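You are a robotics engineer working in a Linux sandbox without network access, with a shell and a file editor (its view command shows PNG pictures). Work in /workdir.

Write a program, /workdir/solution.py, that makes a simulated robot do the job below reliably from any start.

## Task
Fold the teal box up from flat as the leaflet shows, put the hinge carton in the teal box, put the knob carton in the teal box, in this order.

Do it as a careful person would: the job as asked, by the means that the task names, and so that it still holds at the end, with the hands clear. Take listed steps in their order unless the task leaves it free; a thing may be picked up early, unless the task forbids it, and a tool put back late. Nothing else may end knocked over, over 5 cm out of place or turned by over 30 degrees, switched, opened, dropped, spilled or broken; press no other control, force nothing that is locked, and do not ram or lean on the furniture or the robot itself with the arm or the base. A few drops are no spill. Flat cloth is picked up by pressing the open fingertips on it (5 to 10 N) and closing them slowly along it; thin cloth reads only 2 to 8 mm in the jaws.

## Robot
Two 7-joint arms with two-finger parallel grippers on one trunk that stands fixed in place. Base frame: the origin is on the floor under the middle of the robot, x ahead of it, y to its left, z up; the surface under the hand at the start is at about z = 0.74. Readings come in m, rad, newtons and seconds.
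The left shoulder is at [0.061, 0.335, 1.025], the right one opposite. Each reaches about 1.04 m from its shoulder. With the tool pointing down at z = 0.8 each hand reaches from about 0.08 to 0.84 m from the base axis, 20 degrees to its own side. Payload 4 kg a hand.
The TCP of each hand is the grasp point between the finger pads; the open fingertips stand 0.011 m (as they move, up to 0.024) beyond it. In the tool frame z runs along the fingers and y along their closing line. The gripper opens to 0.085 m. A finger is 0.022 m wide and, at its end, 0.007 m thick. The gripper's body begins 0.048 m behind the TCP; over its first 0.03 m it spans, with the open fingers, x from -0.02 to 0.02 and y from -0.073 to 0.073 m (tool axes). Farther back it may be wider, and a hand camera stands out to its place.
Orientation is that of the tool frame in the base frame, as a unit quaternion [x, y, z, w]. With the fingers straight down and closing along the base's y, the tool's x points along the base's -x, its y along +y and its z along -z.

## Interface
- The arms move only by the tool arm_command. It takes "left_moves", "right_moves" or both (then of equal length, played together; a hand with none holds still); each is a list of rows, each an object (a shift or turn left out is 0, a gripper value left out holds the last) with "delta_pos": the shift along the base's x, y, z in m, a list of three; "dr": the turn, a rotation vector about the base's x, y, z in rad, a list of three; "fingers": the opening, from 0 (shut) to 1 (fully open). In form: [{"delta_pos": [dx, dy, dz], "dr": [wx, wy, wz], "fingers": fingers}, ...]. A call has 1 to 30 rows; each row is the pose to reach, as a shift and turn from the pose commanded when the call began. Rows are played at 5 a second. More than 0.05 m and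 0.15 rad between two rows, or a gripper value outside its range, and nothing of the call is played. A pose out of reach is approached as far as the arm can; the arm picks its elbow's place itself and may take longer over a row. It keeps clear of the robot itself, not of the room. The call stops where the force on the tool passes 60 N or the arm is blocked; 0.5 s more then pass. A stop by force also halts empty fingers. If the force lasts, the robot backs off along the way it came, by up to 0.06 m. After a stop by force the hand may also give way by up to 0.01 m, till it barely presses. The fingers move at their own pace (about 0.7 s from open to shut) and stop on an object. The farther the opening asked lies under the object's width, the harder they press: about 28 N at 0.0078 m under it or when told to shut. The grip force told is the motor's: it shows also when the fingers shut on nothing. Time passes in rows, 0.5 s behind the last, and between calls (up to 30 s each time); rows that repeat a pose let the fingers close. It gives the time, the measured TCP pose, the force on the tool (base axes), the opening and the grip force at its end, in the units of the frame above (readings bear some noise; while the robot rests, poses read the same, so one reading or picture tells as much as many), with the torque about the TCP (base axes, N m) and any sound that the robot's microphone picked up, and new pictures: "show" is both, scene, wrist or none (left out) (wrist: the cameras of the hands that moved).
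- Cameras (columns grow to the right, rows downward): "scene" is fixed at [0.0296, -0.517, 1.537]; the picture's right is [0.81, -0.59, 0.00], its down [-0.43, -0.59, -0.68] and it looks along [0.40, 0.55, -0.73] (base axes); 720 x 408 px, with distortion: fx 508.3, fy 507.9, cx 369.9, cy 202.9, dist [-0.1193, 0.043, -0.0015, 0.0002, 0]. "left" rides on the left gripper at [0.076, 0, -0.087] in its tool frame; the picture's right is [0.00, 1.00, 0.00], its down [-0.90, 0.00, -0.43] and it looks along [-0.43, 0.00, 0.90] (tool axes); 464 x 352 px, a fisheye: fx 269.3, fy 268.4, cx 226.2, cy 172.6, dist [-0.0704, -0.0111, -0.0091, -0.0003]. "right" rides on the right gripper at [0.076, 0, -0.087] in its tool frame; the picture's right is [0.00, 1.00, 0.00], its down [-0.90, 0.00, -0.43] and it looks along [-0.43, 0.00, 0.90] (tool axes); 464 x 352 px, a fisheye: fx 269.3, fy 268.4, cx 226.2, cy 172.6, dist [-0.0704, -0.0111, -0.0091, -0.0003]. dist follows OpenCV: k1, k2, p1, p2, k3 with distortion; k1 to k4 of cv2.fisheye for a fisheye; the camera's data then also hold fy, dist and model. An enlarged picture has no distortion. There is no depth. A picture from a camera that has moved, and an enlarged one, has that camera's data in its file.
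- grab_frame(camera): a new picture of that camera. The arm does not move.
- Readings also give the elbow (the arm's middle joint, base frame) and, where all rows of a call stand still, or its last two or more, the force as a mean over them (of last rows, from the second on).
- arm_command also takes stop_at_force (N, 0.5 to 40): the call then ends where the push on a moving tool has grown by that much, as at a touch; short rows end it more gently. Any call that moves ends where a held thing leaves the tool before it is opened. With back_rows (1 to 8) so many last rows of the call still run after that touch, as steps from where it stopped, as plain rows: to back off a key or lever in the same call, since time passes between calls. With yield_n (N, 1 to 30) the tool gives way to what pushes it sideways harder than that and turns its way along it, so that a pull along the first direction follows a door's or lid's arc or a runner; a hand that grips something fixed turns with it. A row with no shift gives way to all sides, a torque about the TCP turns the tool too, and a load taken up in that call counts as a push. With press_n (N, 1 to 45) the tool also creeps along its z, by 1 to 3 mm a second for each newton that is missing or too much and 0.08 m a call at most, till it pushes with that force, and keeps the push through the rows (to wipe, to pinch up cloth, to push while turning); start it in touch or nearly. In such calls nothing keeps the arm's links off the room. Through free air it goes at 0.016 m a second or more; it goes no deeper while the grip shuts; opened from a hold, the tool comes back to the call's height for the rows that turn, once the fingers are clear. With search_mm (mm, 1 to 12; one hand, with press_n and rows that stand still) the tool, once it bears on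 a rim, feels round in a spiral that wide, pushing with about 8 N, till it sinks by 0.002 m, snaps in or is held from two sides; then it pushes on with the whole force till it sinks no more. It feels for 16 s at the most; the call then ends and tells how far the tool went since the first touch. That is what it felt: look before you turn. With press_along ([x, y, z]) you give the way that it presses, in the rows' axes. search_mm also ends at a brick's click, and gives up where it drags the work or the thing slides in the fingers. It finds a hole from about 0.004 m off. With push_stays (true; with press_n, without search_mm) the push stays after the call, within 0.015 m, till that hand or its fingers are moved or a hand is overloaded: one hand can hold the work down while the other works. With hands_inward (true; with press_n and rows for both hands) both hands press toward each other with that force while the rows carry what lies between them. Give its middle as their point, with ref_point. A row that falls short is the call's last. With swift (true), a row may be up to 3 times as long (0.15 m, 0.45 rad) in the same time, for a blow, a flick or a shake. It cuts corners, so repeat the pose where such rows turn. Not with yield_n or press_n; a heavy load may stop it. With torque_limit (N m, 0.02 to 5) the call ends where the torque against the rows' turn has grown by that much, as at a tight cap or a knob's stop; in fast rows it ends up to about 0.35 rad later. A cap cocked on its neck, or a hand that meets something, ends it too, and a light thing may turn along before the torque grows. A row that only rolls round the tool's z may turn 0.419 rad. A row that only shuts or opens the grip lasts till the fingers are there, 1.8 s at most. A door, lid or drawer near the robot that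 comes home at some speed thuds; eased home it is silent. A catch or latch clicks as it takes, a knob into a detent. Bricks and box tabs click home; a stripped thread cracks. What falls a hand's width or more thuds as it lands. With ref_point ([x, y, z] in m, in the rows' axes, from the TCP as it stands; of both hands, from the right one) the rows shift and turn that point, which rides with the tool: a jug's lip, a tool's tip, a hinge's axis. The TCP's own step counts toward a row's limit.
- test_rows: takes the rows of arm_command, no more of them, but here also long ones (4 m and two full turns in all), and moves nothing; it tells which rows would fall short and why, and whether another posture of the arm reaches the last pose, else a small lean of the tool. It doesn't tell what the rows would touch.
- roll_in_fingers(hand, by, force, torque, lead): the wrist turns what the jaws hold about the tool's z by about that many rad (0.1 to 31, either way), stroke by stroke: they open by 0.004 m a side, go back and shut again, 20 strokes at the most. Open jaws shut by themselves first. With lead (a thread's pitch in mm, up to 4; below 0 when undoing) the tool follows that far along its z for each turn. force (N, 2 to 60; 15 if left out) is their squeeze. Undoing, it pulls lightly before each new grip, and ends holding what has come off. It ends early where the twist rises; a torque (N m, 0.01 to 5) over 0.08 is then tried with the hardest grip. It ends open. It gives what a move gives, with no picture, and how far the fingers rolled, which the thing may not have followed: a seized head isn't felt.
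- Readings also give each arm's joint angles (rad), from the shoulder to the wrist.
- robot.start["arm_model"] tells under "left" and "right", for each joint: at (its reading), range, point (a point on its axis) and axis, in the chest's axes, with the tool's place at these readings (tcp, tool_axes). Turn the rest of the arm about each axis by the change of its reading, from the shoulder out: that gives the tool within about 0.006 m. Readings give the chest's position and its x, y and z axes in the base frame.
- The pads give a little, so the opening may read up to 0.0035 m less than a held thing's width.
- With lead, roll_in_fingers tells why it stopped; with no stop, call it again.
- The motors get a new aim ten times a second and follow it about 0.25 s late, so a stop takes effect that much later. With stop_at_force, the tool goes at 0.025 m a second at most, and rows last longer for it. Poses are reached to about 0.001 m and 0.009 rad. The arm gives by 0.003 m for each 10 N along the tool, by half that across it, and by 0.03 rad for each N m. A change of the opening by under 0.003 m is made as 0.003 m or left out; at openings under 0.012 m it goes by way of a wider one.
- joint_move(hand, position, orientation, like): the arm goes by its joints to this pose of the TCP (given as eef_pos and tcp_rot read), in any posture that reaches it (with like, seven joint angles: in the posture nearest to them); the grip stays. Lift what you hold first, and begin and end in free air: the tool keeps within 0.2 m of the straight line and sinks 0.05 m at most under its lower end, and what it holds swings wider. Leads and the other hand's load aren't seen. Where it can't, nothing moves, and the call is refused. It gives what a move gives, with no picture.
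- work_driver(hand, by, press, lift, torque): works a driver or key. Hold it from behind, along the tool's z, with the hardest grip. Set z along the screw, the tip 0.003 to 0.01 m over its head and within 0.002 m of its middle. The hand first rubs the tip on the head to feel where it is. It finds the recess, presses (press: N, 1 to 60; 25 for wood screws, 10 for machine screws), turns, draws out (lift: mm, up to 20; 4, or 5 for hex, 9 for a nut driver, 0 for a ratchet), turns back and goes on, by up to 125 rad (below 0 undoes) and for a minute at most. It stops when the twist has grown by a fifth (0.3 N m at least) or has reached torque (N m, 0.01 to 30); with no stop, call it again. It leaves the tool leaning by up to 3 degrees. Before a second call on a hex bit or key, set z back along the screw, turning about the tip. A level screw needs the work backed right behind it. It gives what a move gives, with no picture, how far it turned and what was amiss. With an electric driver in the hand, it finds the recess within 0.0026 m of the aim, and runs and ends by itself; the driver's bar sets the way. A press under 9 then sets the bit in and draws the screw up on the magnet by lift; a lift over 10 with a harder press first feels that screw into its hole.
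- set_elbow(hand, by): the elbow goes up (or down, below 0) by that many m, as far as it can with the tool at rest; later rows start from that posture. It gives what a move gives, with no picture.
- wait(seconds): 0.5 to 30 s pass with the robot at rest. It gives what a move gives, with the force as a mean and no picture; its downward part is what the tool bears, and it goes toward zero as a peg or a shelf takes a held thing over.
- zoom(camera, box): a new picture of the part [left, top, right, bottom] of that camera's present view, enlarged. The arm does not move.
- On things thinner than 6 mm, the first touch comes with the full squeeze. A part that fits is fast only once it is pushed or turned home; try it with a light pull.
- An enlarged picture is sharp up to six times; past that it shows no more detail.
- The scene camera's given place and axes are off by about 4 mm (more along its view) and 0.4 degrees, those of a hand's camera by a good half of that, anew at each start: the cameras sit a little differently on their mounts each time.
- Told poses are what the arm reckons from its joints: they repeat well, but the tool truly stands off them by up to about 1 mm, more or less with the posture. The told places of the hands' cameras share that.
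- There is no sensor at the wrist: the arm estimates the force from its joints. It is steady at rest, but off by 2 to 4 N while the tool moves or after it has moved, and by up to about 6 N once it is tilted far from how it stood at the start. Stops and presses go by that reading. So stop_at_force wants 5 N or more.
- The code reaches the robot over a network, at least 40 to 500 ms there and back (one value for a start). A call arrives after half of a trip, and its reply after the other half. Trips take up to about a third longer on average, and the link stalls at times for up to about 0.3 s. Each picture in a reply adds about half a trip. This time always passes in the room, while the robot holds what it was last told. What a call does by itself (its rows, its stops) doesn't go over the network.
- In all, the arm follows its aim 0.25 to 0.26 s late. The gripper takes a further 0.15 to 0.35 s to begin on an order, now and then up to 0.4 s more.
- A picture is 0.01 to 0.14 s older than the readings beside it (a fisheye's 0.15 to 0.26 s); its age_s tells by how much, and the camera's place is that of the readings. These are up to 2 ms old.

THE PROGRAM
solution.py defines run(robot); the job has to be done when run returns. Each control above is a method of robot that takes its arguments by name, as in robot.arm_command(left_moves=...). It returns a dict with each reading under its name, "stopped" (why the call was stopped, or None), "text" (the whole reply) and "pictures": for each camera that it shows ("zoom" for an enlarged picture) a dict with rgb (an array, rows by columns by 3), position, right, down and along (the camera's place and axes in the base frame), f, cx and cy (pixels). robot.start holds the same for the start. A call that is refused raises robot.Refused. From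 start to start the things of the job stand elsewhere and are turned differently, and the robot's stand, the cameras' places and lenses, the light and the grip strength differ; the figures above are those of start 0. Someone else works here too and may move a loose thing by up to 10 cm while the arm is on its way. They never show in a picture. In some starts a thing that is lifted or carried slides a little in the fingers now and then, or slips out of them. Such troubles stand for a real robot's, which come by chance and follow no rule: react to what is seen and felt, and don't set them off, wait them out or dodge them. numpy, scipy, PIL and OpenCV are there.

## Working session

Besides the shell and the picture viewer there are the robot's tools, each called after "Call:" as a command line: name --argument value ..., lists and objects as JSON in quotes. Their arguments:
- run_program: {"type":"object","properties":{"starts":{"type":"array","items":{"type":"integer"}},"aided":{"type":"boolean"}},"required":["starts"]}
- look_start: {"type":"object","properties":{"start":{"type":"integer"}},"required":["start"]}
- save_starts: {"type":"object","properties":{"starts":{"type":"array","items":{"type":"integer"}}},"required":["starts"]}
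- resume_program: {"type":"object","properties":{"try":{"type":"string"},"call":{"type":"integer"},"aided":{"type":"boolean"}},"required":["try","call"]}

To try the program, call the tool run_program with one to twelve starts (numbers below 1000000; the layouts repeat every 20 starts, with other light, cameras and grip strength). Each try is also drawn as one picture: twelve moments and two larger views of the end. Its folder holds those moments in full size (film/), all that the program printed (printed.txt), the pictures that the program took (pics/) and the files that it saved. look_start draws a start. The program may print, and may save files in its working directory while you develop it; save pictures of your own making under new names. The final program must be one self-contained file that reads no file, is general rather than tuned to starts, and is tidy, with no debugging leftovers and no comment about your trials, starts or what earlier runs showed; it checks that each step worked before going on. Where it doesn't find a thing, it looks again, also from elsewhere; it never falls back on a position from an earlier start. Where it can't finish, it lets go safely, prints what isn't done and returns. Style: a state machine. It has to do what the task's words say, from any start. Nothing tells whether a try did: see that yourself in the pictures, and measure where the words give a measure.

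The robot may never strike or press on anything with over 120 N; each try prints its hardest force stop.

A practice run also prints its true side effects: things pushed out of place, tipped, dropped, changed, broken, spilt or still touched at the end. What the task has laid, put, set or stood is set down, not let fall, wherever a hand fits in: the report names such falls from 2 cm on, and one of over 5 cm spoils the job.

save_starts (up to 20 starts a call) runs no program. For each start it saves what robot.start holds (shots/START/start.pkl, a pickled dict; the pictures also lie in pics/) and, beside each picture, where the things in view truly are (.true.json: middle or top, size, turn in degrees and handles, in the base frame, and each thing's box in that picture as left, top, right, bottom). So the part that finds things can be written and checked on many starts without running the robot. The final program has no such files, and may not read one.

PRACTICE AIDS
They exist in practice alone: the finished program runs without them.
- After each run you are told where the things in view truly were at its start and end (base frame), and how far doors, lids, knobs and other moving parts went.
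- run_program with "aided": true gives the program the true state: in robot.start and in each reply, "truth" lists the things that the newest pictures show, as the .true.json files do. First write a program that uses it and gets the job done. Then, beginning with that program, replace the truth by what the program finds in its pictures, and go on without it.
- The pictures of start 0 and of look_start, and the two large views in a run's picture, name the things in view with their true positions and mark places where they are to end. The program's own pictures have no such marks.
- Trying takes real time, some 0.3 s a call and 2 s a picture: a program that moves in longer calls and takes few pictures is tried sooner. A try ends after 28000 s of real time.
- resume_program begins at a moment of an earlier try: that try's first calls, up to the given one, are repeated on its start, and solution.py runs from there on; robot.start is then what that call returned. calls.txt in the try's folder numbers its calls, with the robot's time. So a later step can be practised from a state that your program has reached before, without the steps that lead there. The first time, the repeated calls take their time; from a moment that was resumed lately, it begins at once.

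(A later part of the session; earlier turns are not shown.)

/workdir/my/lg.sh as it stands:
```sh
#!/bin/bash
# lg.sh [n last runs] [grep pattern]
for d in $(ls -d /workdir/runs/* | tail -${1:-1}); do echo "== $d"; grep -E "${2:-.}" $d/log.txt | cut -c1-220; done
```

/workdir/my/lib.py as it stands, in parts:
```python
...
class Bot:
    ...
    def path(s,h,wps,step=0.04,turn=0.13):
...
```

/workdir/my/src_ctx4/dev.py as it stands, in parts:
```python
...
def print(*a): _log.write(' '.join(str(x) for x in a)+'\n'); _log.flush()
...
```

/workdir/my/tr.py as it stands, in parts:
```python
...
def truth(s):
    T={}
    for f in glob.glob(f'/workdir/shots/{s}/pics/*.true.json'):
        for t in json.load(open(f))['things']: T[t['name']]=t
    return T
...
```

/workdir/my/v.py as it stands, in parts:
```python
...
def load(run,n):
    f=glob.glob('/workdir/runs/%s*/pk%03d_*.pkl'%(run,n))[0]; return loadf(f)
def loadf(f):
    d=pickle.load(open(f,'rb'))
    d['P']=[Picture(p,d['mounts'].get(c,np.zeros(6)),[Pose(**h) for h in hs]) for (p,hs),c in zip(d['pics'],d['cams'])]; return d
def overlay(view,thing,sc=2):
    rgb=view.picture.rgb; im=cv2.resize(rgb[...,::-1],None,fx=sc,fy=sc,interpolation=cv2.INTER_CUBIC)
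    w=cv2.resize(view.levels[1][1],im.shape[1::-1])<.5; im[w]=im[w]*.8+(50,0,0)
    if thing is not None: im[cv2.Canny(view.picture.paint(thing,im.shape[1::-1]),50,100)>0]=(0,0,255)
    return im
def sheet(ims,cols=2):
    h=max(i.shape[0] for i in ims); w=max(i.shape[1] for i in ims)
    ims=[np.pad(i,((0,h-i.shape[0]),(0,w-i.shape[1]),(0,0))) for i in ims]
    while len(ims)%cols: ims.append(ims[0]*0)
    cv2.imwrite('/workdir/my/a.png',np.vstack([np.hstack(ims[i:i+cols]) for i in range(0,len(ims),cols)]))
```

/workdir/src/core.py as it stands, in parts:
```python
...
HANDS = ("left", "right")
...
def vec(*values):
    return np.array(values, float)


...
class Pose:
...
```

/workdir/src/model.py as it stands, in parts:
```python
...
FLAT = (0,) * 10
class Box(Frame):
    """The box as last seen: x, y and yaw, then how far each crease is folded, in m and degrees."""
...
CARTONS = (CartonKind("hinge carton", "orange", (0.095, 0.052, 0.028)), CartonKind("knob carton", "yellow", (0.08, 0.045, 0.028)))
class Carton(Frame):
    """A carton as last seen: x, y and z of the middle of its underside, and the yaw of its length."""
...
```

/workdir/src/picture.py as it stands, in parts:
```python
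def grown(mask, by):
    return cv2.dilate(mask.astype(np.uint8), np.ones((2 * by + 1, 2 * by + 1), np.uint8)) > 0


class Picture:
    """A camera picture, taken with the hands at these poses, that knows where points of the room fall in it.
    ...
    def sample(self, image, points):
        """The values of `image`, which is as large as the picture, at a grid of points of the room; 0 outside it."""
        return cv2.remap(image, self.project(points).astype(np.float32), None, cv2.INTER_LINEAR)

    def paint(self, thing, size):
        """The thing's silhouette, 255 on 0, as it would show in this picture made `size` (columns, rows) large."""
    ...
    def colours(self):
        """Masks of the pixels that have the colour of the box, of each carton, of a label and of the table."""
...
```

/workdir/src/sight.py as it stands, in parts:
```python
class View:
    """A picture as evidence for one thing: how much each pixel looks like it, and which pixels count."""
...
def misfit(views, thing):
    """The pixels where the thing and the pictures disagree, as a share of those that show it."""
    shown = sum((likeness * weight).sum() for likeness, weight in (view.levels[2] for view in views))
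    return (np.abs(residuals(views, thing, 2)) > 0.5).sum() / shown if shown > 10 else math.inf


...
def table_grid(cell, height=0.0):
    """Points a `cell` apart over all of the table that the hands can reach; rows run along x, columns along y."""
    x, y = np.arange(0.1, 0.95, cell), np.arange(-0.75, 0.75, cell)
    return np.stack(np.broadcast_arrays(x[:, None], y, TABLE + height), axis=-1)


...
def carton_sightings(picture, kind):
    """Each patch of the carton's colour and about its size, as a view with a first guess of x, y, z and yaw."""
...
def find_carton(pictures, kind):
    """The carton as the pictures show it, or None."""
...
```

Call:
run_program --starts '[18,1,4]' --aided true

```text
start 18: the program ran to its end; ended at 768 s after 400 calls; force stops 0; side effects: none; picture: runs/061_start18/film.png
truly, at the start (base frame, m): teal box middle [0.507, -0.044, 0.741], turned 67.0 degrees; hinge carton middle [0.52, 0.335, 0.754], turned -150.0 degrees; teal box inside top [0.503, -0.042, 0.743], turned 67.0 degrees; knob carton middle [0.419, -0.312, 0.754], turned 82.0 degrees; teal box left front ear middle [0.544, -0.205, 0.741], turned to 0.0 degrees (shut 90.0, open 0.0); teal box left inner wall middle [0.426, -0.237, 0.741], turned to 0.0 degrees (shut 90.0, open 0.0); teal box left wall top middle [0.439, -0.205, 0.741], turned to 0.0 degrees (shut 90.0, open 0.0); teal box left outer wall middle [0.453, -0.173, 0.741], turned to 0.0 degrees (shut 90.0, open 0.0); teal box right back ear middle [0.469, 0.118, 0.741], turned to 0.0 degrees (shut 90.0, open 0.0); teal box front wall middle [0.597, -0.081, 0.741], turned to 0.0 degrees (shut 90.0, open 0.0); teal box right outer wall middle [0.561, 0.086, 0.741],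 turned to 0.0 degrees (shut 90.0, open 0.0); teal box right wall top middle [0.574, 0.118, 0.741], turned to 0.0 degrees (shut 90.0, open 0.0); teal box back wall middle [0.416, -0.006, 0.741], turned to 0.0 degrees (shut 90.0, open 0.0); teal box right inner wall middle [0.587, 0.149, 0.741], turned to 0.0 degrees (shut 90.0, open 0.0); leaflet middle [0.788, -0.075, 0.873], turned -89.0 degrees; teal box left back ear middle [0.366, -0.131, 0.741], turned to 0.0 degrees (shut 90.0, open 0.0)
truly, at the end (base frame, m): teal box middle [0.511, -0.045, 0.741], turned 66.0 degrees; hinge carton middle [0.527, -0.006, 0.757], turned -114.0 degrees; teal box inside top [0.508, -0.043, 0.743], turned 66.0 degrees; knob carton middle [0.493, -0.082, 0.757], turned 66.0 degrees; teal box right wall top middle [0.554, 0.051, 0.804], turned to 90.7 degrees (shut 90.0, open 0.0); teal box left wall top middle [0.469, -0.141, 0.804], turned to 91.0 degrees (shut 90.0, open 0.0); teal box right outer wall middle [0.556, 0.054, 0.773], turned to 89.6 degrees (shut 90.0, open 0.0); teal box left outer wall middle [0.467, -0.144, 0.773], turned to 89.6 degrees (shut 90.0, open 0.0); teal box right inner wall middle [0.553, 0.048, 0.773], turned to 88.7 degrees (shut 90.0, open 0.0); teal box left inner wall middle [0.47, -0.137, 0.773], turned to 88.4 degrees (shut 90.0, open 0.0); teal box right front ear middle [0.588, 0.036, 0.772], turned to 89.6 degrees (shut 90.0, open 0.0); teal box left front ear middle [0.502, -0.156, 0.772], turned to 89.6 degrees (shut 90.0, open 0.0); teal box front wall middle [0.573, -0.072, 0.773], turned to 89.4 degrees (shut 90.0, open 0.0); teal box back wall middle [0.45, -0.017, 0.773], turned to 89.4 degrees (shut 90.0, open 0.0); leaflet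 middle [0.788, -0.075, 0.873], turned -89.0 degrees
truly, parts that move: teal box left front ear turns from 90 (shut) to 0 (open) degrees: 0 at the start, -15.9 to 155.7 on the way, 89.6 at the end; teal box left inner wall turns from 90 (shut) to 0 (open) degrees: 0 at the start, 0 to 126.9 on the way, 88.4 at the end; teal box left wall top turns from 90 (shut) to 0 (open) degrees: 0 at the start, -0.3 to 92.1 on the way, 91 at the end; teal box left outer wall turns from 90 (shut) to 0 (open) degrees: 0 at the start, -0.4 to 90.5 on the way, 89.6 at the end; teal box right back ear turns from 90 (shut) to 0 (open) degrees: 0 at the start, -21.7 to 153 on the way, 89.6 at the end; teal box front wall turns from 90 (shut) to 0 (open) degrees: 0 at the start, 0 to 142.1 on the way, 89.4 at the end; teal box right outer wall turns from 90 (shut) to 0 (open) degrees: 0 at the start, 0 to 90.5 on the way, 89.6 at the end; teal box right wall top turns from 90 (shut) to 0 (open) degrees: 0 at the start, 0 to 91.9 on the way, 90.7 at the end

start 1: the program ran to its end; ended at 774 s after 370 calls; force stops 0; side effects: none; picture: runs/061_start1/film.png
truly, at the start (base frame, m): teal box middle [0.441, 0.046, 0.741], turned -105.0 degrees; hinge carton middle [0.543, 0.356, 0.754], turned 78.0 degrees; teal box inside top [0.445, 0.045, 0.743], turned -105.0 degrees; knob carton middle [0.417, -0.383, 0.754], turned 52.0 degrees; teal box left front ear middle [0.383, 0.202, 0.741], turned to 0.0 degrees (shut 90.0, open 0.0); teal box left outer wall middle [0.478, 0.181, 0.741], turned to 0.0 degrees (shut 90.0, open 0.0); teal box right inner wall middle [0.386, -0.156, 0.741], turned to 0.0 degrees (shut 90.0, open 0.0); teal box left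 wall top middle [0.487, 0.215, 0.741], turned to 0.0 degrees (shut 90.0, open 0.0); teal box right wall top middle [0.395, -0.123, 0.741], turned to 0.0 degrees (shut 90.0, open 0.0); teal box left inner wall middle [0.496, 0.248, 0.741], turned to 0.0 degrees (shut 90.0, open 0.0); teal box right outer wall middle [0.404, -0.089, 0.741], turned to 0.0 degrees (shut 90.0, open 0.0); teal box right back ear middle [0.499, -0.11, 0.741], turned to 0.0 degrees (shut 90.0, open 0.0); teal box front wall middle [0.346, 0.072, 0.741], turned to 0.0 degrees (shut 90.0, open 0.0); teal box left back ear middle [0.57, 0.15, 0.741], turned to 0.0 degrees (shut 90.0, open 0.0); teal box right front ear middle [0.312, -0.058, 0.741], turned to 0.0 degrees (shut 90.0, open 0.0); teal box back wall middle [0.536, 0.02, 0.741], turned to 0.0 degrees (shut 90.0, open 0.0)
truly, at the end (base frame, m): teal box middle [0.45, 0.046, 0.741], turned -107.0 degrees; hinge carton middle [0.459, 0.087, 0.757], turned 73.0 degrees; teal box inside top [0.454, 0.045, 0.743], turned -107.0 degrees; knob carton middle [0.438, 0.01, 0.757], turned -107.0 degrees; teal box right wall top middle [0.418, -0.054, 0.805], turned to 90.2 degrees (shut 90.0, open 0.0); teal box left wall top middle [0.481, 0.146, 0.804], turned to 91.8 degrees (shut 90.0, open 0.0); teal box right outer wall middle [0.417, -0.058, 0.773], turned to 89.6 degrees (shut 90.0, open 0.0); teal box left outer wall middle [0.482, 0.15, 0.773], turned to 89.6 degrees (shut 90.0, open 0.0); teal box right inner wall middle [0.419, -0.051, 0.773], turned to 89.2 degrees (shut 90.0, open 0.0); teal box left inner wall middle [0.48, 0.143, 0.773], turned to 87.6 degrees (shut 90.0, open 0.0); teal box right back ear middle [0.454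, -0.065, 0.772], turned to 89.6 degrees (shut 90.0, open 0.0); teal box left back ear middle [0.516, 0.135, 0.772], turned to 89.6 degrees (shut 90.0, open 0.0); teal box front wall middle [0.387, 0.066, 0.773], turned to 90.7 degrees (shut 90.0, open 0.0); teal box back wall middle [0.514, 0.026, 0.773], turned to 89.4 degrees (shut 90.0, open 0.0); leaflet middle [0.781, -0.002, 0.873], turned -99.0 degrees
truly, parts that move: teal box left front ear turns from 90 (shut) to 0 (open) degrees: 0 at the start, -22.2 to 153.1 on the way, 89.6 at the end; teal box left outer wall turns from 90 (shut) to 0 (open) degrees: 0 at the start, 0 to 91.1 on the way, 89.6 at the end; teal box right inner wall turns from 90 (shut) to 0 (open) degrees: 0 at the start, 0 to 123.3 on the way, 89.2 at the end; teal box left wall top turns from 90 (shut) to 0 (open) degrees: 0 at the start, -0.5 to 93 on the way, 91.8 at the end; teal box right wall top turns from 90 (shut) to 0 (open) degrees: 0 at the start, 0 to 91.4 on the way, 90.2 at the end; teal box left inner wall turns from 90 (shut) to 0 (open) degrees: 0 at the start, 0 to 126.4 on the way, 87.6 at the end; teal box right outer wall turns from 90 (shut) to 0 (open) degrees: 0 at the start, 0 to 90.5 on the way, 89.6 at the end; teal box right back ear turns from 90 (shut) to 0 (open) degrees: 0 at the start, -18.8 to 155.4 on the way, 89.6 at the end

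start 4: the program ran to its end; ended at 769 s after 366 calls; force stops 0; side effects: none; picture: runs/061_start4/film.png
truly, at the start (base frame, m): teal box middle [0.414, 0.021, 0.741], turned -99.0 degrees; hinge carton middle [0.528, 0.362, 0.754], turned -172.0 degrees; teal box inside top [0.418, 0.021, 0.743], turned -99.0 degrees; knob carton middle [0.379, -0.332, 0.754], turned -47.0 degrees; teal box right back ear middle [0.49, -0.126, 0.741], turned to 0.0 degrees (shut 90.0, open 0.0); leaflet middle [0.712, 0.171, 0.873], turned -93.0 degrees; teal box right wall top middle [0.388, -0.152, 0.741], turned to 0.0 degrees (shut 90.0, open 0.0); teal box right outer wall middle [0.393, -0.117, 0.741], turned to 0.0 degrees (shut 90.0, open 0.0); teal box left back ear middle [0.53, 0.14, 0.741], turned to 0.0 degrees (shut 90.0, open 0.0); teal box right inner wall middle [0.383, -0.186, 0.741], turned to 0.0 degrees (shut 90.0, open 0.0); teal box left wall top middle [0.44, 0.194, 0.741], turned to 0.0 degrees (shut 90.0, open 0.0); teal box left inner wall middle [0.445, 0.228, 0.741], turned to 0.0 degrees (shut 90.0, open 0.0); teal box left outer wall middle [0.435, 0.16, 0.741], turned to 0.0 degrees (shut 90.0, open 0.0); teal box back wall middle [0.511, 0.007, 0.741], turned to 0.0 degrees (shut 90.0, open 0.0); teal box left front ear middle [0.338, 0.169, 0.741], turned to 0.0 degrees (shut 90.0, open 0.0); teal box right front ear middle [0.299, -0.098, 0.741], turned to 0.0 degrees (shut 90.0, open 0.0)
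truly, at the end (base frame, m): teal box middle [0.425, 0.019, 0.741], turned -101.0 degrees; hinge carton middle [0.432, 0.059, 0.757], turned -101.0 degrees; teal box inside top [0.429, 0.018, 0.743], turned -101.0 degrees; knob carton middle [0.421, -0.021, 0.757], turned -101.0 degrees; teal box right wall top middle [0.405, -0.084, 0.805], turned to 90.0 degrees (shut 90.0, open 0.0); teal box left wall top middle [0.446, 0.122, 0.804], turned to 92.3 degrees (shut 90.0, open 0.0); teal box right outer wall middle [0.404, -0.087, 0.773], turned to 89.6 degrees (shut 90.0, open 0.0); teal box right inner wall middle [0.406, -0.08, 0.773], turned to 89.4 degrees (shut 90.0, open 0.0); teal box left outer wall middle [0.446, 0.126, 0.773], turned to 89.6 degrees (shut 90.0, open 0.0); teal box left inner wall middle [0.445, 0.119, 0.773], turned to 87.0 degrees (shut 90.0, open 0.0); teal box right back ear middle [0.441, -0.091, 0.772], turned to 89.6 degrees (shut 90.0, open 0.0); teal box left back ear middle [0.482, 0.115, 0.772], turned to 89.6 degrees (shut 90.0, open 0.0); teal box front wall middle [0.36, 0.032, 0.773], turned to 89.3 degrees (shut 90.0, open 0.0); teal box back wall middle [0.491, 0.006, 0.773], turned to 89.3 degrees (shut 90.0, open 0.0); leaflet middle [0.712, 0.171, 0.873], turned -93.0 degrees
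truly, parts that move: teal box right back ear turns from 90 (shut) to 0 (open) degrees: 0 at the start, -18.6 to 155.5 on the way, 89.6 at the end; teal box right wall top turns from 90 (shut) to 0 (open) degrees: 0 at the start, 0 to 91.2 on the way, 90 at the end; teal box right outer wall turns from 90 (shut) to 0 (open) degrees: 0 at the start, 0 to 90.5 on the way, 89.6 at the end; teal box left back ear turns from 90 (shut) to 0 (open) degrees: 0 at the start, -18.6 to 157.2 on the way, 89.6 at the end; teal box right inner wall turns from 90 (shut) to 0 (open) degrees: 0 at the start, 0 to 125.2 on the way, 89.4 at the end; teal box left wall top turns from 90 (shut) to 0 (open) degrees: 0 at the start, 0 to 93.5 on the way, 92.3 at the end; teal box left inner wall turns from 90 (shut) to 0 (open) degrees: 0 at the start, 0 to 131.3 on the way, 87 at the end; teal box left outer wall turns from 90 (shut) to 0 (open) degrees: 0 at the start, 0 to 90.5 on the way, 89.6 at the end
```

```bash
cd /workdir && cp -r src my/src_ctx6a; my/lg.sh 3 'Could|Gave|EXC|MAKE|feel|pinch|press|locate|carton|force|reach' | cut -c1-150 | awk '/^feel/{printf "%s ", $2; next} {print}' | sed 's/ Fw=.*//'
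```

```text
== /workdir/runs/061_start1
-0.9 -0.3 -1.1 0.2 -1.1 0.4 pinch 9.1
  > press gap 0.009 F 29 39 d-1,-1,0.8 
-0.2 0.6 pinch 9.1
  > press gap 0.009 F 36 40 d2,0,-1.1 
#305 FETCH hinge carton
  carton#309 h 3 [ 1.4 -0.1  0.  -0.3] 
  carton#316 h 1 [ 0.4 -0.6  0.3 -1. ] 
  carton#319 h 1 [ 0.3 -0.7  0.6 -0.6] 
#327 l:41,1,17.0 e1,1,12 F-1,2,1 o51.3  stopped in row 3 (left hand): the force on the tool changed by as much as was asked; the commanded pose now li
#336 FETCH knob carton
  carton#340 k 3 [-0.5  2.3 -0.  -1.3] 
  carton#348 k 1 [ 0.1  2.2  0.2 -1. ] 
  carton#351 k 1 [-0.3  1.8  0.3 -0.8] 
#360 r:-40,0,21.4 e0,-1,17 F-2,-1,1 o44.5  stopped in row 3 (right hand): the force on the tool changed by as much as was asked; the commanded pose no
The box is folded and both cartons are in it.
== /workdir/runs/061_start18
#27 MAKE_ROOM knob carton
  carton#31 k 3 [-1.2 -2.6 -4.2 -0.8] 
  carton#38 k 1 [ 1.1 -1.   0.  -0.4] 
  carton#41 k 1 [ 1.7 -1.2  0.  -0.1] 
#47 r:-220,-102,14.3 e0,0,13 F0,-1,-1 o44.4  stopped in row 1 (right hand): the force on the tool changed by as much as was asked; the commanded pose 
-0.8 -0.0 -0.1 0.9 -0.6 0.4 pinch 9.2
  > press gap 0.009 F 30 37 d0,2,-0.5 
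-1.3 -0.1 pinch 9.2
  > press gap 0.009 F 34 40 d3,-1,-0.1 
#338 FETCH hinge carton
  carton#342 h 3 [-2.7  4.8 -9.1  0.3] 
  carton#349 h 1 [ 0.1 -1.4  0.2 -0. ] 
  carton#352 h 1 [-0.1 -1.4  0.3 -0. ] 
#360 l:41,0,15.4 e2,0,11 F0,0,2 o51.6  stopped in row 3 (left hand): the force on the tool changed by as much as was asked; the commanded pose now li
#369 FETCH knob carton
  carton#373 k 3 [-0.6 -1.9 -2.7 -0.2] 
  carton#380 k 1 [ 1.2 -0.6  0.  -0. ] 
  carton#383 k 1 [ 1.8 -1.1  0.  -0.3] 
#391 r:-40,0,15.5 e-1,1,11 F0,-1,2 o44.4  stopped in row 3 (right hand): the force on the tool changed by as much as was asked; the commanded pose now
The box is folded and both cartons are in it.
== /workdir/runs/061_start4
-0.3 0.3 -0.8 0.4 -0.5 0.5 pinch 9.2
  > press gap 0.009 F 32 42 d-1,0,-0.2 
-0.6 0.2 pinch 9.2
  > press gap 0.009 F 33 42 d1,-3,-2.2 
#303 FETCH hinge carton
  carton#307 h 3 [-3.6  0.5 -0.   0.4] 
  carton#314 h 1 [-0.8 -0.3 -0.   0.3] 
  carton#317 h 1 [-1.   0.2 -0.2  0.1] 
#325 l:40,0,16.1 e1,0,12 F1,0,1 o51.2  stopped in row 3 (left hand): the force on the tool changed by as much as was asked; the commanded pose now li
#335 FETCH knob carton
  carton#339 k 3 [ -7.4 -11.   -7.6   1.9] 
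  carton#346 k 1 [-2.6 -1.3 -0.3 -0.1] 
  carton#349 k 1 [-5.3 -3.6 -0.5 -0.1] 
#357 r:-40,0,15.8 e0,0,11 F-2,0,0 o44.4  stopped in row 3 (right hand): the force on the tool changed by as much as was asked; the commanded pose now 
The box is folded and both cartons are in it.
```

View /workdir/runs/061_start18/film.png

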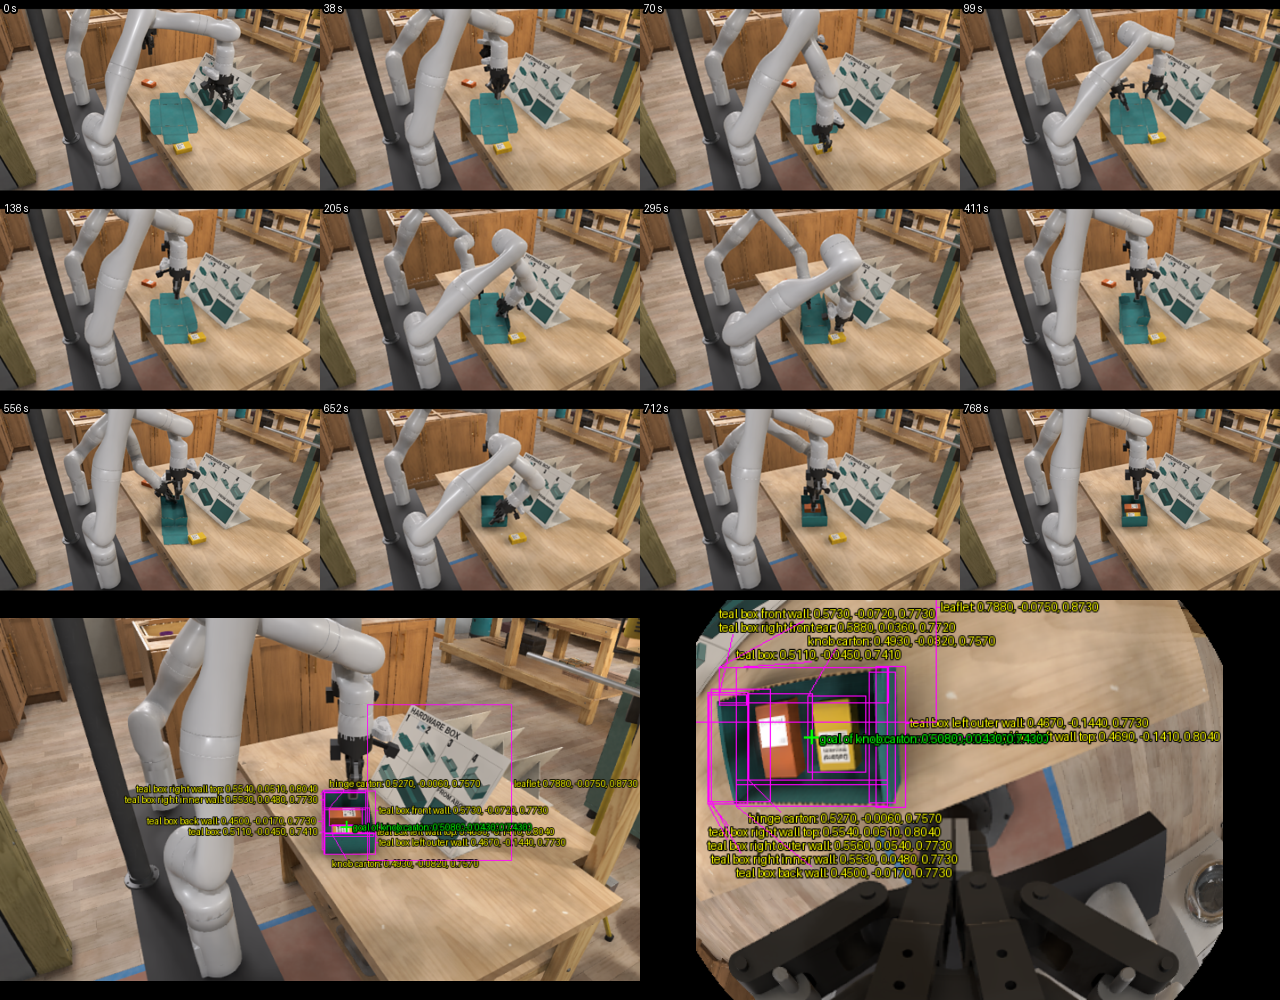

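```bash
cd /workdir && grep -E "mounts|see#(13|27|3[0-9][0-9])" runs/061_start4/log.txt | cut -c1-170; cat my/v6.py; sed -n 1,60p my/v.py
```

```text
  see#13 m0.000 [ 1.  -1.1  0.3] -4 -3 -1 -1 -1 -2 -1 2 0 -1
  mounts [-0.2  1.5 -1.9  0.  -0.   0.2] [-1.4  0.3 -2.3 -0.1 -0.1 -0. ]
  see#27 m0.000 [0.5 0.1 0.4] -2 -1 1 0 2 2 -1 2 1 0
  see#133 m0.000 [ 0.4 -0.3  0. ] 77 85 -7 -10 92 -10 0 0 2 -2
  see#271 m0.000 [0.  0.4 0.2] 88 89 88 91 93 94 90 177 0 30
  see#303 m0.000 [-2.   0.  -0.2] 88 92 92 92 89 96/90 91 177 90 177
  see#335 m0.000 [-2.   0.9 -0.1] 88 92 92 92 86 96/90 90 177 90 177 h[41. -1.  4.]
  see#366 m0.003 [-1.7  0.7 -0.2] 88 92 92 92 110/90 96/90 92 178 91 177 h[41. -1.  5.] k[-40.  -5.   6.]
exec(open('/workdir/my/v.py').read())
ims=[]
for n in sys.argv[2].split(','):
    d=load(sys.argv[1],int(n)); b=Box(d['box'])
    for p in d['P']:
        if p.rgb.shape[1]>500: continue
        v=box_view(p,b); print(n,misfit([v],b)); ims.append(overlay(v,b,1.5))
sheet(ims,2)
import sys,glob,pickle,time,os
src=lambda n:open('/workdir/src/%s.py'%n).read()
for n in 'core picture model sight fold carry job'.split(): exec(src(n))
np.set_printoptions(precision=1,suppress=True,linewidth=200)
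def load(run,n):
    f=glob.glob('/workdir/runs/%s*/pk%03d_*.pkl'%(run,n))[0]; return loadf(f)
def loadf(f):
    d=pickle.load(open(f,'rb'))
    d['P']=[Picture(p,d['mounts'].get(c,np.zeros(6)),[Pose(**h) for h in hs]) for (p,hs),c in zip(d['pics'],d['cams'])]; return d
def overlay(view,thing,sc=2):
    rgb=view.picture.rgb; im=cv2.resize(rgb[...,::-1],None,fx=sc,fy=sc,interpolation=cv2.INTER_CUBIC)
    w=cv2.resize(view.levels[1][1],im.shape[1::-1])<.5; im[w]=im[w]*.8+(50,0,0)
    if thing is not None: im[cv2.Canny(view.picture.paint(thing,im.shape[1::-1]),50,100)>0]=(0,0,255)
    return im
def sheet(ims,cols=2):
    h=max(i.shape[0] for i in ims); w=max(i.shape[1] for i in ims)
    ims=[np.pad(i,((0,h-i.shape[0]),(0,w-i.shape[1]),(0,0))) for i in ims]
    while len(ims)%cols: ims.append(ims[0]*0)
    cv2.imwrite('/workdir/my/a.png',np.vstack([np.hstack(ims[i:i+cols]) for i in range(0,len(ims),cols)]))
```

```bash
cd /workdir && cat > my/v7.py <<'EOF'
exec(open('/workdir/my/v.py').read())
ims=[]; kind=CARTONS[int(sys.argv[3])]
for n in sys.argv[2].split(','):
    d=load(sys.argv[1],int(n)); c=find_carton(d['P'],kind); t=d['truth'].get(kind.name); print(n,c and c.values*(1000,1000,1000,1),t and (t['centre'],t['yaw']))
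    for p in d['P']:
        if p.rgb.shape[1]>500: continue
        S=list(carton_sightings(p,kind))
        v=S[0][0] if S else View(p,p.colours[kind.colour],p.uncovered)
        if S and c: print(' misfit',misfit([v],c))
        im=overlay(v,c,1.5); im[cv2.Canny((cv2.resize(v.levels[1][0],im.shape[1::-1])>.5).astype(np.uint8)*255,50,100)>0]=(0,255,0); ims.append(im)
sheet(ims,2)
EOF
python3 my/v7.py 061_start4 346,349 1
```

```text
346 [ 376.4 -333.3  739.7 -137.1] ([0.379, -0.332, 0.754], -47.0)
 misfit 0.009251022949653086
349 [ 373.7 -335.6  739.5 -137.1] ([0.379, -0.332, 0.754], -47.0)
 misfit 0.04088269454123113
```

View /workdir/my/a.png

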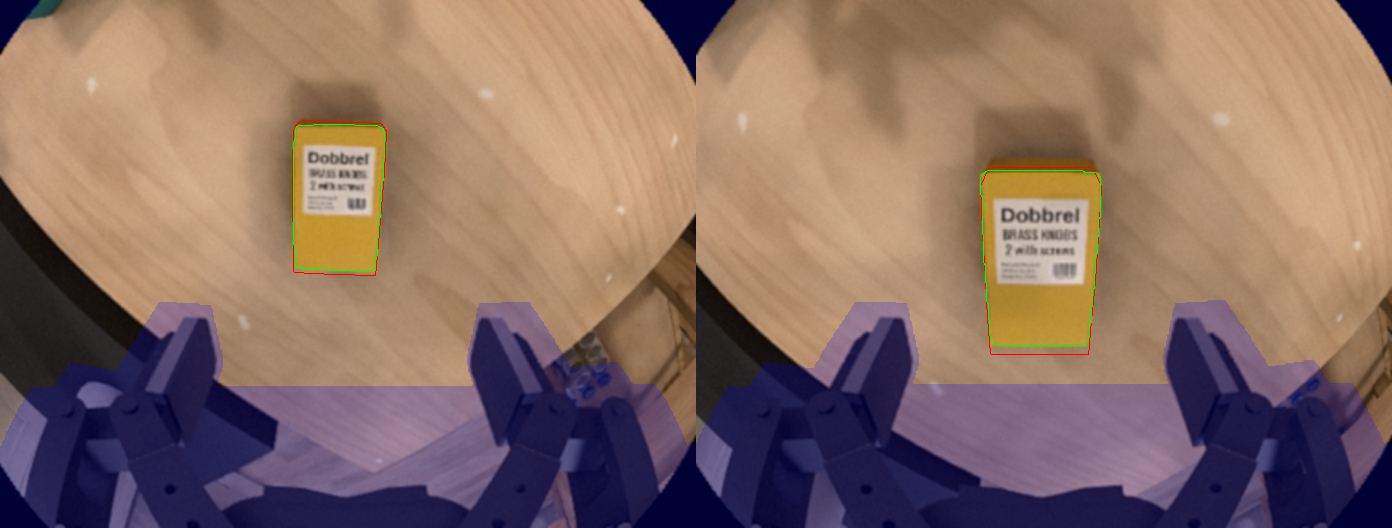

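```bash
cd /workdir && cat > my/v8.py <<'EOF'
exec(open('/workdir/my/v.py').read())
# HSV of carton faces (by truth) and of surrounding table, wrist views
class Face:
    def __init__(s,sh): s.sh=sh
    def shapes(s,eye): return s.sh
for run in sorted(glob.glob('/workdir/runs/0[56]*')):
  fs=sorted(glob.glob(run+'/pk*.pkl'))
  for ki,kind in enumerate(CARTONS):
    acc={'top':[],'side':[],'table':[]}
    for f in fs[2:3]+fs[-12:]:
        d=loadf(f); t=d['truth'].get(kind.name)
        if not t or not d['mounts'] or t['centre'][2]>.7555: continue
        c=Carton(kind,kind.size,vec(*t['centre'][:2],.74,t['yaw']+90))
        for p in d['P']:
            if p.rgb.shape[1]>500: continue
            hsv=cv2.cvtColor(cv2.blur(p.rgb,(3,3)).astype(np.float32)/255,cv2.COLOR_RGB2HSV); sz=p.rgb.shape[1::-1]
            al=p.paint(c,sz)>0; top=p.paint(Face(c.shapes(0)[:1]),sz)>0
            if (al&p.colours[kind.colour]).sum()<.4*al.sum() or al.sum()<300: continue
            U=p.uncovered
            acc['top'].append(hsv[~grown(~top,3)&U&(hsv[...,1]>.4)]); acc['side'].append(hsv[~grown(~al,3)&~grown(top,3)&U]); acc['table'].append(hsv[grown(al,14)&~grown(al,5)&U&~grown(p.colours['teal'],3)])
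    if not acc['top']: continue
    s=''
    for k,v in acc.items():
        v=np.vstack(v)
        if len(v)>20: q=np.percentile(v,[3,50,97],axis=0); s+=' %s h%d/%d/%d s%.2f/%.2f/%.2f'%(k,*q[:,0],*q[:,1])
    if 'side' in s: print(run[-11:],kind.name[0],s)
EOF
python3 my/v8.py
```

```text
/050_start0 h  top h20/21/21 s0.41/0.56/0.61 side h20/20/23 s0.79/0.86/0.87 table h29/37/39 s0.22/0.27/0.40
/050_start0 k  top h48/48/49 s0.46/0.70/0.72 side h39/39/40 s0.84/0.86/0.87 table h29/39/41 s0.22/0.25/0.35
050_start17 h  top h19/20/21 s0.52/0.75/0.79 side h19/19/20 s0.76/0.78/0.79 table h28/31/33 s0.32/0.36/0.43
050_start17 k  top h41/42/44 s0.47/0.73/0.76 side h38/39/40 s0.78/0.81/0.82 table h27/29/31 s0.33/0.37/0.45
/051_start0 h  top h20/21/22 s0.43/0.55/0.61 side h21/22/22 s0.78/0.80/0.83 table h29/37/39 s0.22/0.27/0.39
/051_start0 k  top h47/48/49 s0.46/0.70/0.73 side h38/39/40 s0.85/0.86/0.87 table h29/39/41 s0.22/0.26/0.35
/052_start0 h  top h20/21/21 s0.43/0.55/0.61 side h21/22/22 s0.78/0.81/0.83 table h29/37/39 s0.22/0.27/0.39
/052_start0 k  top h47/49/49 s0.45/0.70/0.72 side h39/39/40 s0.84/0.85/0.86 table h29/39/41 s0.22/0.26/0.35
/053_start0 h  top h20/21/21 s0.43/0.55/0.61 side h21/22/22 s0.79/0.80/0.83 table h29/37/39 s0.22/0.27/0.39
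/053_start0 k  top h47/48/49 s0.45/0.70/0.72 side h39/39/40 s0.84/0.85/0.86 table h29/39/41 s0.22/0.26/0.35
/054_start0 h  top h20/21/21 s0.43/0.55/0.61 side h21/22/23 s0.79/0.81/0.83 table h29/37/39 s0.22/0.27/0.39
/054_start0 k  top h47/49/49 s0.45/0.70/0.72 side h39/39/40 s0.84/0.85/0.86 table h29/39/41 s0.22/0.26/0.35
/055_start0 h  top h20/20/21 s0.41/0.56/0.60 side h21/22/23 s0.78/0.80/0.83 table h29/37/39 s0.22/0.27/0.40
/055_start0 k  top h42/49/49 s0.46/0.71/0.72 side h38/39/40 s0.85/0.86/0.88 table h29/39/41 s0.22/0.26/0.36
/056_start0 h  top h20/21/21 s0.44/0.57/0.61 side h21/22/23 s0.79/0.81/0.83 table h29/37/39 s0.22/0.27/0.39
/056_start0 k  top h42/48/49 s0.46/0.70/0.72 side h39/39/40 s0.85/0.86/0.87 table h29/39/41 s0.22/0.26/0.35
/057_start0 h  top h20/21/21 s0.41/0.55/0.60 side h21/22/23 s0.79/0.80/0.83 table h29/36/39 s0.23/0.28/0.40
/057_start0 k  top h41/49/49 s0.46/0.71/0.72 side h38/39/39 s0.85/0.86/0.87 table h29/38/41 s0.22/0.27/0.36
/061_start1 h  top h19/20/21 s0.53/0.74/0.81 side h17/19/21 s0.76/0.79/0.87 table h26/29/31 s0.34/0.39/0.46
/061_start1 k  top h47/49/50 s0.46/0.69/0.72 side h40/41/43 s0.79/0.83/0.86 table h34/36/38 s0.24/0.28/0.34
061_start18 h  top h18/19/20 s0.52/0.71/0.75 side h19/20/21 s0.80/0.84/0.86 table h26/29/30 s0.33/0.36/0.45
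061_start18 k  top h41/43/44 s0.48/0.75/0.82 side h39/40/42 s0.77/0.83/0.87 table h28/30/32 s0.29/0.34/0.41
/061_start4 h  top h17/19/20 s0.47/0.60/0.71 side h17/19/20 s0.68/0.73/0.76 table h25/27/29 s0.26/0.30/0.39
/061_start4 k  top h37/40/41 s0.47/0.72/0.76 side h32/35/36 s0.61/0.77/0.81 table h26/27/29 s0.33/0.37/0.45
```

Call:
save_starts --starts '[20,21,22,23,24,25,26,27,28,29,30,31,32,33,34,35,36,37,38,39]'

```text
shots/20: start.pkl, pics/000_scene.true.json, pics/000_right.true.json, pics/000_left.true.json
shots/21: start.pkl, pics/000_scene.true.json, pics/000_right.true.json, pics/000_left.true.json
shots/22: start.pkl, pics/000_scene.true.json, pics/000_right.true.json, pics/000_left.true.json
shots/23: start.pkl, pics/000_scene.true.json, pics/000_right.true.json, pics/000_left.true.json
shots/24: start.pkl, pics/000_scene.true.json, pics/000_right.true.json, pics/000_left.true.json
shots/25: start.pkl, pics/000_scene.true.json, pics/000_right.true.json, pics/000_left.true.json
shots/26: start.pkl, pics/000_scene.true.json, pics/000_right.true.json, pics/000_left.true.json
shots/27: start.pkl, pics/000_scene.true.json, pics/000_right.true.json, pics/000_left.true.json
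shots/28: start.pkl, pics/000_scene.true.json, pics/000_right.true.json, pics/000_left.true.json
shots/29: start.pkl, pics/000_scene.true.json, pics/000_right.true.json, pics/000_left.true.json
shots/30: start.pkl, pics/000_scene.true.json, pics/000_right.true.json, pics/000_left.true.json
shots/31: start.pkl, pics/000_scene.true.json, pics/000_right.true.json, pics/000_left.true.json
shots/32: start.pkl, pics/000_scene.true.json, pics/000_right.true.json, pics/000_left.true.json
shots/33: start.pkl, pics/000_scene.true.json, pics/000_right.true.json, pics/000_left.true.json
shots/34: start.pkl, pics/000_scene.true.json, pics/000_right.true.json, pics/000_left.true.json
shots/35: start.pkl, pics/000_scene.true.json, pics/000_right.true.json, pics/000_left.true.json
shots/36: start.pkl, pics/000_scene.true.json, pics/000_right.true.json, pics/000_left.true.json
shots/37: start.pkl, pics/000_scene.true.json, pics/000_right.true.json, pics/000_left.true.json
shots/38: start.pkl, pics/000_scene.true.json, pics/000_right.true.json, pics/000_left.true.json
shots/39: start.pkl, pics/000_scene.true.json, pics/000_right.true.json, pics/000_left.true.json
```

```bash
cd /workdir; ls shots/20 shots/20/pics; python3 -c "
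import json;print([ (t['name'],list(t)) for t in json.load(open('shots/20/pics/000_scene.true.json'))][:2])" 2>&1 | cut -c1-400
```

```text
shots/20:
pics
start.pkl

shots/20/pics:
000_left.json
000_left.png
000_left.true.json
000_right.json
000_right.png
000_right.true.json
000_scene.json
000_scene.png
000_scene.true.json
Traceback (most recent call last):
  File "<string>", line 2, in <module>
    import json;print([ (t['name'],list(t)) for t in json.load(open('shots/20/pics/000_scene.true.json'))][:2])
                         ~^^^^^^^^
TypeError: string indices must be integers, not 'str'
```

Call:
save_starts --starts '[40,41,42,43,44,45,46,47,48,49,50,51,52,53,54,55,56,57,58,59]'

```text
shots/40: start.pkl, pics/000_scene.true.json, pics/000_right.true.json, pics/000_left.true.json
shots/41: start.pkl, pics/000_scene.true.json, pics/000_right.true.json, pics/000_left.true.json
shots/42: start.pkl, pics/000_scene.true.json, pics/000_right.true.json, pics/000_left.true.json
shots/43: start.pkl, pics/000_scene.true.json, pics/000_right.true.json, pics/000_left.true.json
shots/44: start.pkl, pics/000_scene.true.json, pics/000_right.true.json, pics/000_left.true.json
shots/45: start.pkl, pics/000_scene.true.json, pics/000_right.true.json, pics/000_left.true.json
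shots/46: start.pkl, pics/000_scene.true.json, pics/000_right.true.json, pics/000_left.true.json
shots/47: start.pkl, pics/000_scene.true.json, pics/000_right.true.json, pics/000_left.true.json
shots/48: start.pkl, pics/000_scene.true.json, pics/000_right.true.json, pics/000_left.true.json
shots/49: start.pkl, pics/000_scene.true.json, pics/000_right.true.json, pics/000_left.true.json
shots/50: start.pkl, pics/000_scene.true.json, pics/000_right.true.json, pics/000_left.true.json
shots/51: start.pkl, pics/000_scene.true.json, pics/000_right.true.json, pics/000_left.true.json
shots/52: start.pkl, pics/000_scene.true.json, pics/000_right.true.json, pics/000_left.true.json
shots/53: start.pkl, pics/000_scene.true.json, pics/000_right.true.json, pics/000_left.true.json
shots/54: start.pkl, pics/000_scene.true.json, pics/000_right.true.json, pics/000_left.true.json
shots/55: start.pkl, pics/000_scene.true.json, pics/000_right.true.json, pics/000_left.true.json
shots/56: start.pkl, pics/000_scene.true.json, pics/000_right.true.json, pics/000_left.true.json
shots/57: start.pkl, pics/000_scene.true.json, pics/000_right.true.json, pics/000_left.true.json
shots/58: start.pkl, pics/000_scene.true.json, pics/000_right.true.json, pics/000_left.true.json
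shots/59: start.pkl, pics/000_scene.true.json, pics/000_right.true.json, pics/000_left.true.json
```

```bash
cd /workdir && cat my/tr.py; head -c 500 shots/20/pics/000_scene.true.json
```

```text
import json,glob,numpy as np
def truth(s):
    T={}
    for f in glob.glob(f'/workdir/shots/{s}/pics/*.true.json'):
        for t in json.load(open(f))['things']: T[t['name']]=t
    return T
if __name__=='__main__':
  for s in range(20):
    T=truth(s)
    print('==',s)
    for n,t in T.items():
        if 'moves' not in t: print('  ',n,t.get('centre',t.get('top')),t['size'],t['yaw'])
    b=T['teal box'];c=np.array(b['centre']);a=np.radians(b['yaw'])
    R=np.array([[np.cos(a),np.sin(a),0],[-np.sin(a),np.cos(a),0],[0,0,1]])
    if s<3:
      for n,t in sorted(T.items()):
        if 'moves' in t: print('      ',n,(R@(t['centre']-c)).round(4),(R@(t['pivot']-c)).round(4),[(R@(h-c)).round(4) for h in t.get('handles',[])])
{"time_s": 0.0, "things": [{"name": "teal box", "centre": [0.465, -0.081, 0.741], "size": [0.216, 0.133, 0.003], "yaw": 47.0, "tilt": 0, "foot_top_z": [0.74, 0.743], "box": [348, 199, 428, 260]}, {"name": "hinge carton", "centre": [0.482, 0.276, 0.754], "size": [0.052, 0.095, 0.028], "yaw": 142.0, "tilt": 0, "foot_top_z": [0.74, 0.768], "box": [341, 144, 367, 169]}, {"name": "teal box inside", "top": [0.462, -0.079, 0.743], "size": [0.172, 0.106], "yaw": 47.0}, {"name": "knob carton", "centre": 
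```

```bash
cd /workdir && cat > my/v9.py <<'EOF'
exec(open('/workdir/my/v.py').read())
sys.path.insert(0,'/workdir/my'); from tr import truth
class Face:
    def __init__(s,sh): s.sh=sh
    def shapes(s,eye): return s.sh
def start_pics(s):
    st=pickle.load(open(f'/workdir/shots/{s}/start.pkl','rb'))
    hands=[Pose(np.array(st[h+'_eef_pos']),Rotation.from_quat(st[h+'_tcp_rot']).as_matrix(),.085) for h in HANDS]
    return {c:Picture(st['pictures'][c],np.zeros(6),hands) for c in ('scene','left','right')}
if __name__=='__main__':
  R=collections.defaultdict(list)
  for s in range(60):
    T=truth(s)
    for cam,p in start_pics(s).items():
        rgb=cv2.blur(p.rgb,(3,3)).astype(np.float32)/255; hsv=cv2.cvtColor(rgb,cv2.COLOR_RGB2HSV); sz=p.rgb.shape[1::-1]
        g=table_grid(.01)[20:65,30:120]; px=p.sample(rgb,g)[p.sample((p.uncovered&(hsv[...,0]>15)&(hsv[...,0]<55)&(hsv[...,1]>.1)).astype(np.float32),g)>.99]
        if len(px)<50: print('few',s,cam,len(px)); continue
        tab=np.median(px/px[:,:1],axis=0); bal=rgb*(vec(1,.84,.66)/tab).astype(np.float32); hb=cv2.cvtColor(bal,cv2.COLOR_RGB2HSV)
        R['table',cam=='scene'].append([*cv2.cvtColor(tab[None,None].astype(np.float32),cv2.COLOR_RGB2HSV)[0,0,:2],tab[1]*100,tab[2],np.median(px[:,0])])
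        for kind in CARTONS:
            t=T.get(kind.name)
            if not t: continue
            c=Carton(kind,kind.size,vec(*t['centre'][:2],.74,t['yaw']+90)); top=~grown(~(p.paint(Face(c.shapes(0)[:1]),sz)>0),1)&p.uncovered
            m=top&(hsv[...,1]>.42)
            if m.sum()>40 and m.sum()>.3*top.sum(): R[kind.colour,cam=='scene'].append([*np.median(hsv[m],axis=0)[:2],*np.median(hb[m],axis=0)])
        t=T['teal box']; b=Box(vec(*t['centre'][:2],t['yaw'],*FLAT)); m=~grown(~(p.paint(b,sz)>0),3)&p.uncovered&(rgb[...,1]>rgb[...,0]*1.1)
        if m.sum()>100: R['teal',cam=='scene'].append([*np.median(hsv[m],axis=0)[:2],*np.median(hb[m],axis=0)])
  np.set_printoptions(precision=2)
  for k,v in sorted(R.items()):
    q=np.percentile(v,[0,5,50,95,100],axis=0); print(k,len(v),*[ '/'.join('%d'%x if x>2 else '%.2f'%x for x in c) for c in q.T],sep='  ')
EOF
python3 my/v9.py
```

```text
('orange', False)  91  16/17/20/22/25  0.55/0.56/0.67/0.74/0.80  17/18/20/21/24  0.57/0.59/0.68/0.72/0.79  0.62/0.69/0.82/0.99/1.00
('orange', True)  50  18/18/20/22/23  0.54/0.58/0.70/0.75/0.77  18/18/20/22/22  0.54/0.58/0.70/0.76/0.76  0.62/0.66/0.82/0.96/0.99
('table', False)  120  27/29/32/36/38  0.22/0.26/0.33/0.40/0.44  77/80/85/88/90  0.56/0.60/0.67/0.74/0.78  0.53/0.63/0.75/0.91/0.97
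('table', True)  60  27/29/32/35/39  0.23/0.26/0.34/0.38/0.42  78/81/85/88/91  0.58/0.62/0.66/0.74/0.77  0.56/0.63/0.73/0.91/0.94
('teal', False)  120  165/171/178/185/189  0.44/0.46/0.50/0.55/0.57  174/175/177/180/182  0.47/0.48/0.49/0.51/0.53  0.29/0.38/0.47/0.56/0.64
('teal', True)  60  168/171/177/185/187  0.43/0.46/0.50/0.54/0.56  172/174/177/180/180  0.47/0.47/0.49/0.50/0.51  0.35/0.38/0.46/0.59/0.61
('yellow', False)  66  40/42/44/48/50  0.57/0.61/0.71/0.76/0.80  42/43/44/45/46  0.58/0.62/0.71/0.76/0.76  0.56/0.63/0.84/0.99/1.00
('yellow', True)  46  40/41/44/47/48  0.49/0.55/0.69/0.77/0.79  40/42/43/45/46  0.48/0.54/0.69/0.77/0.78  0.51/0.65/0.78/0.98/1.00
```

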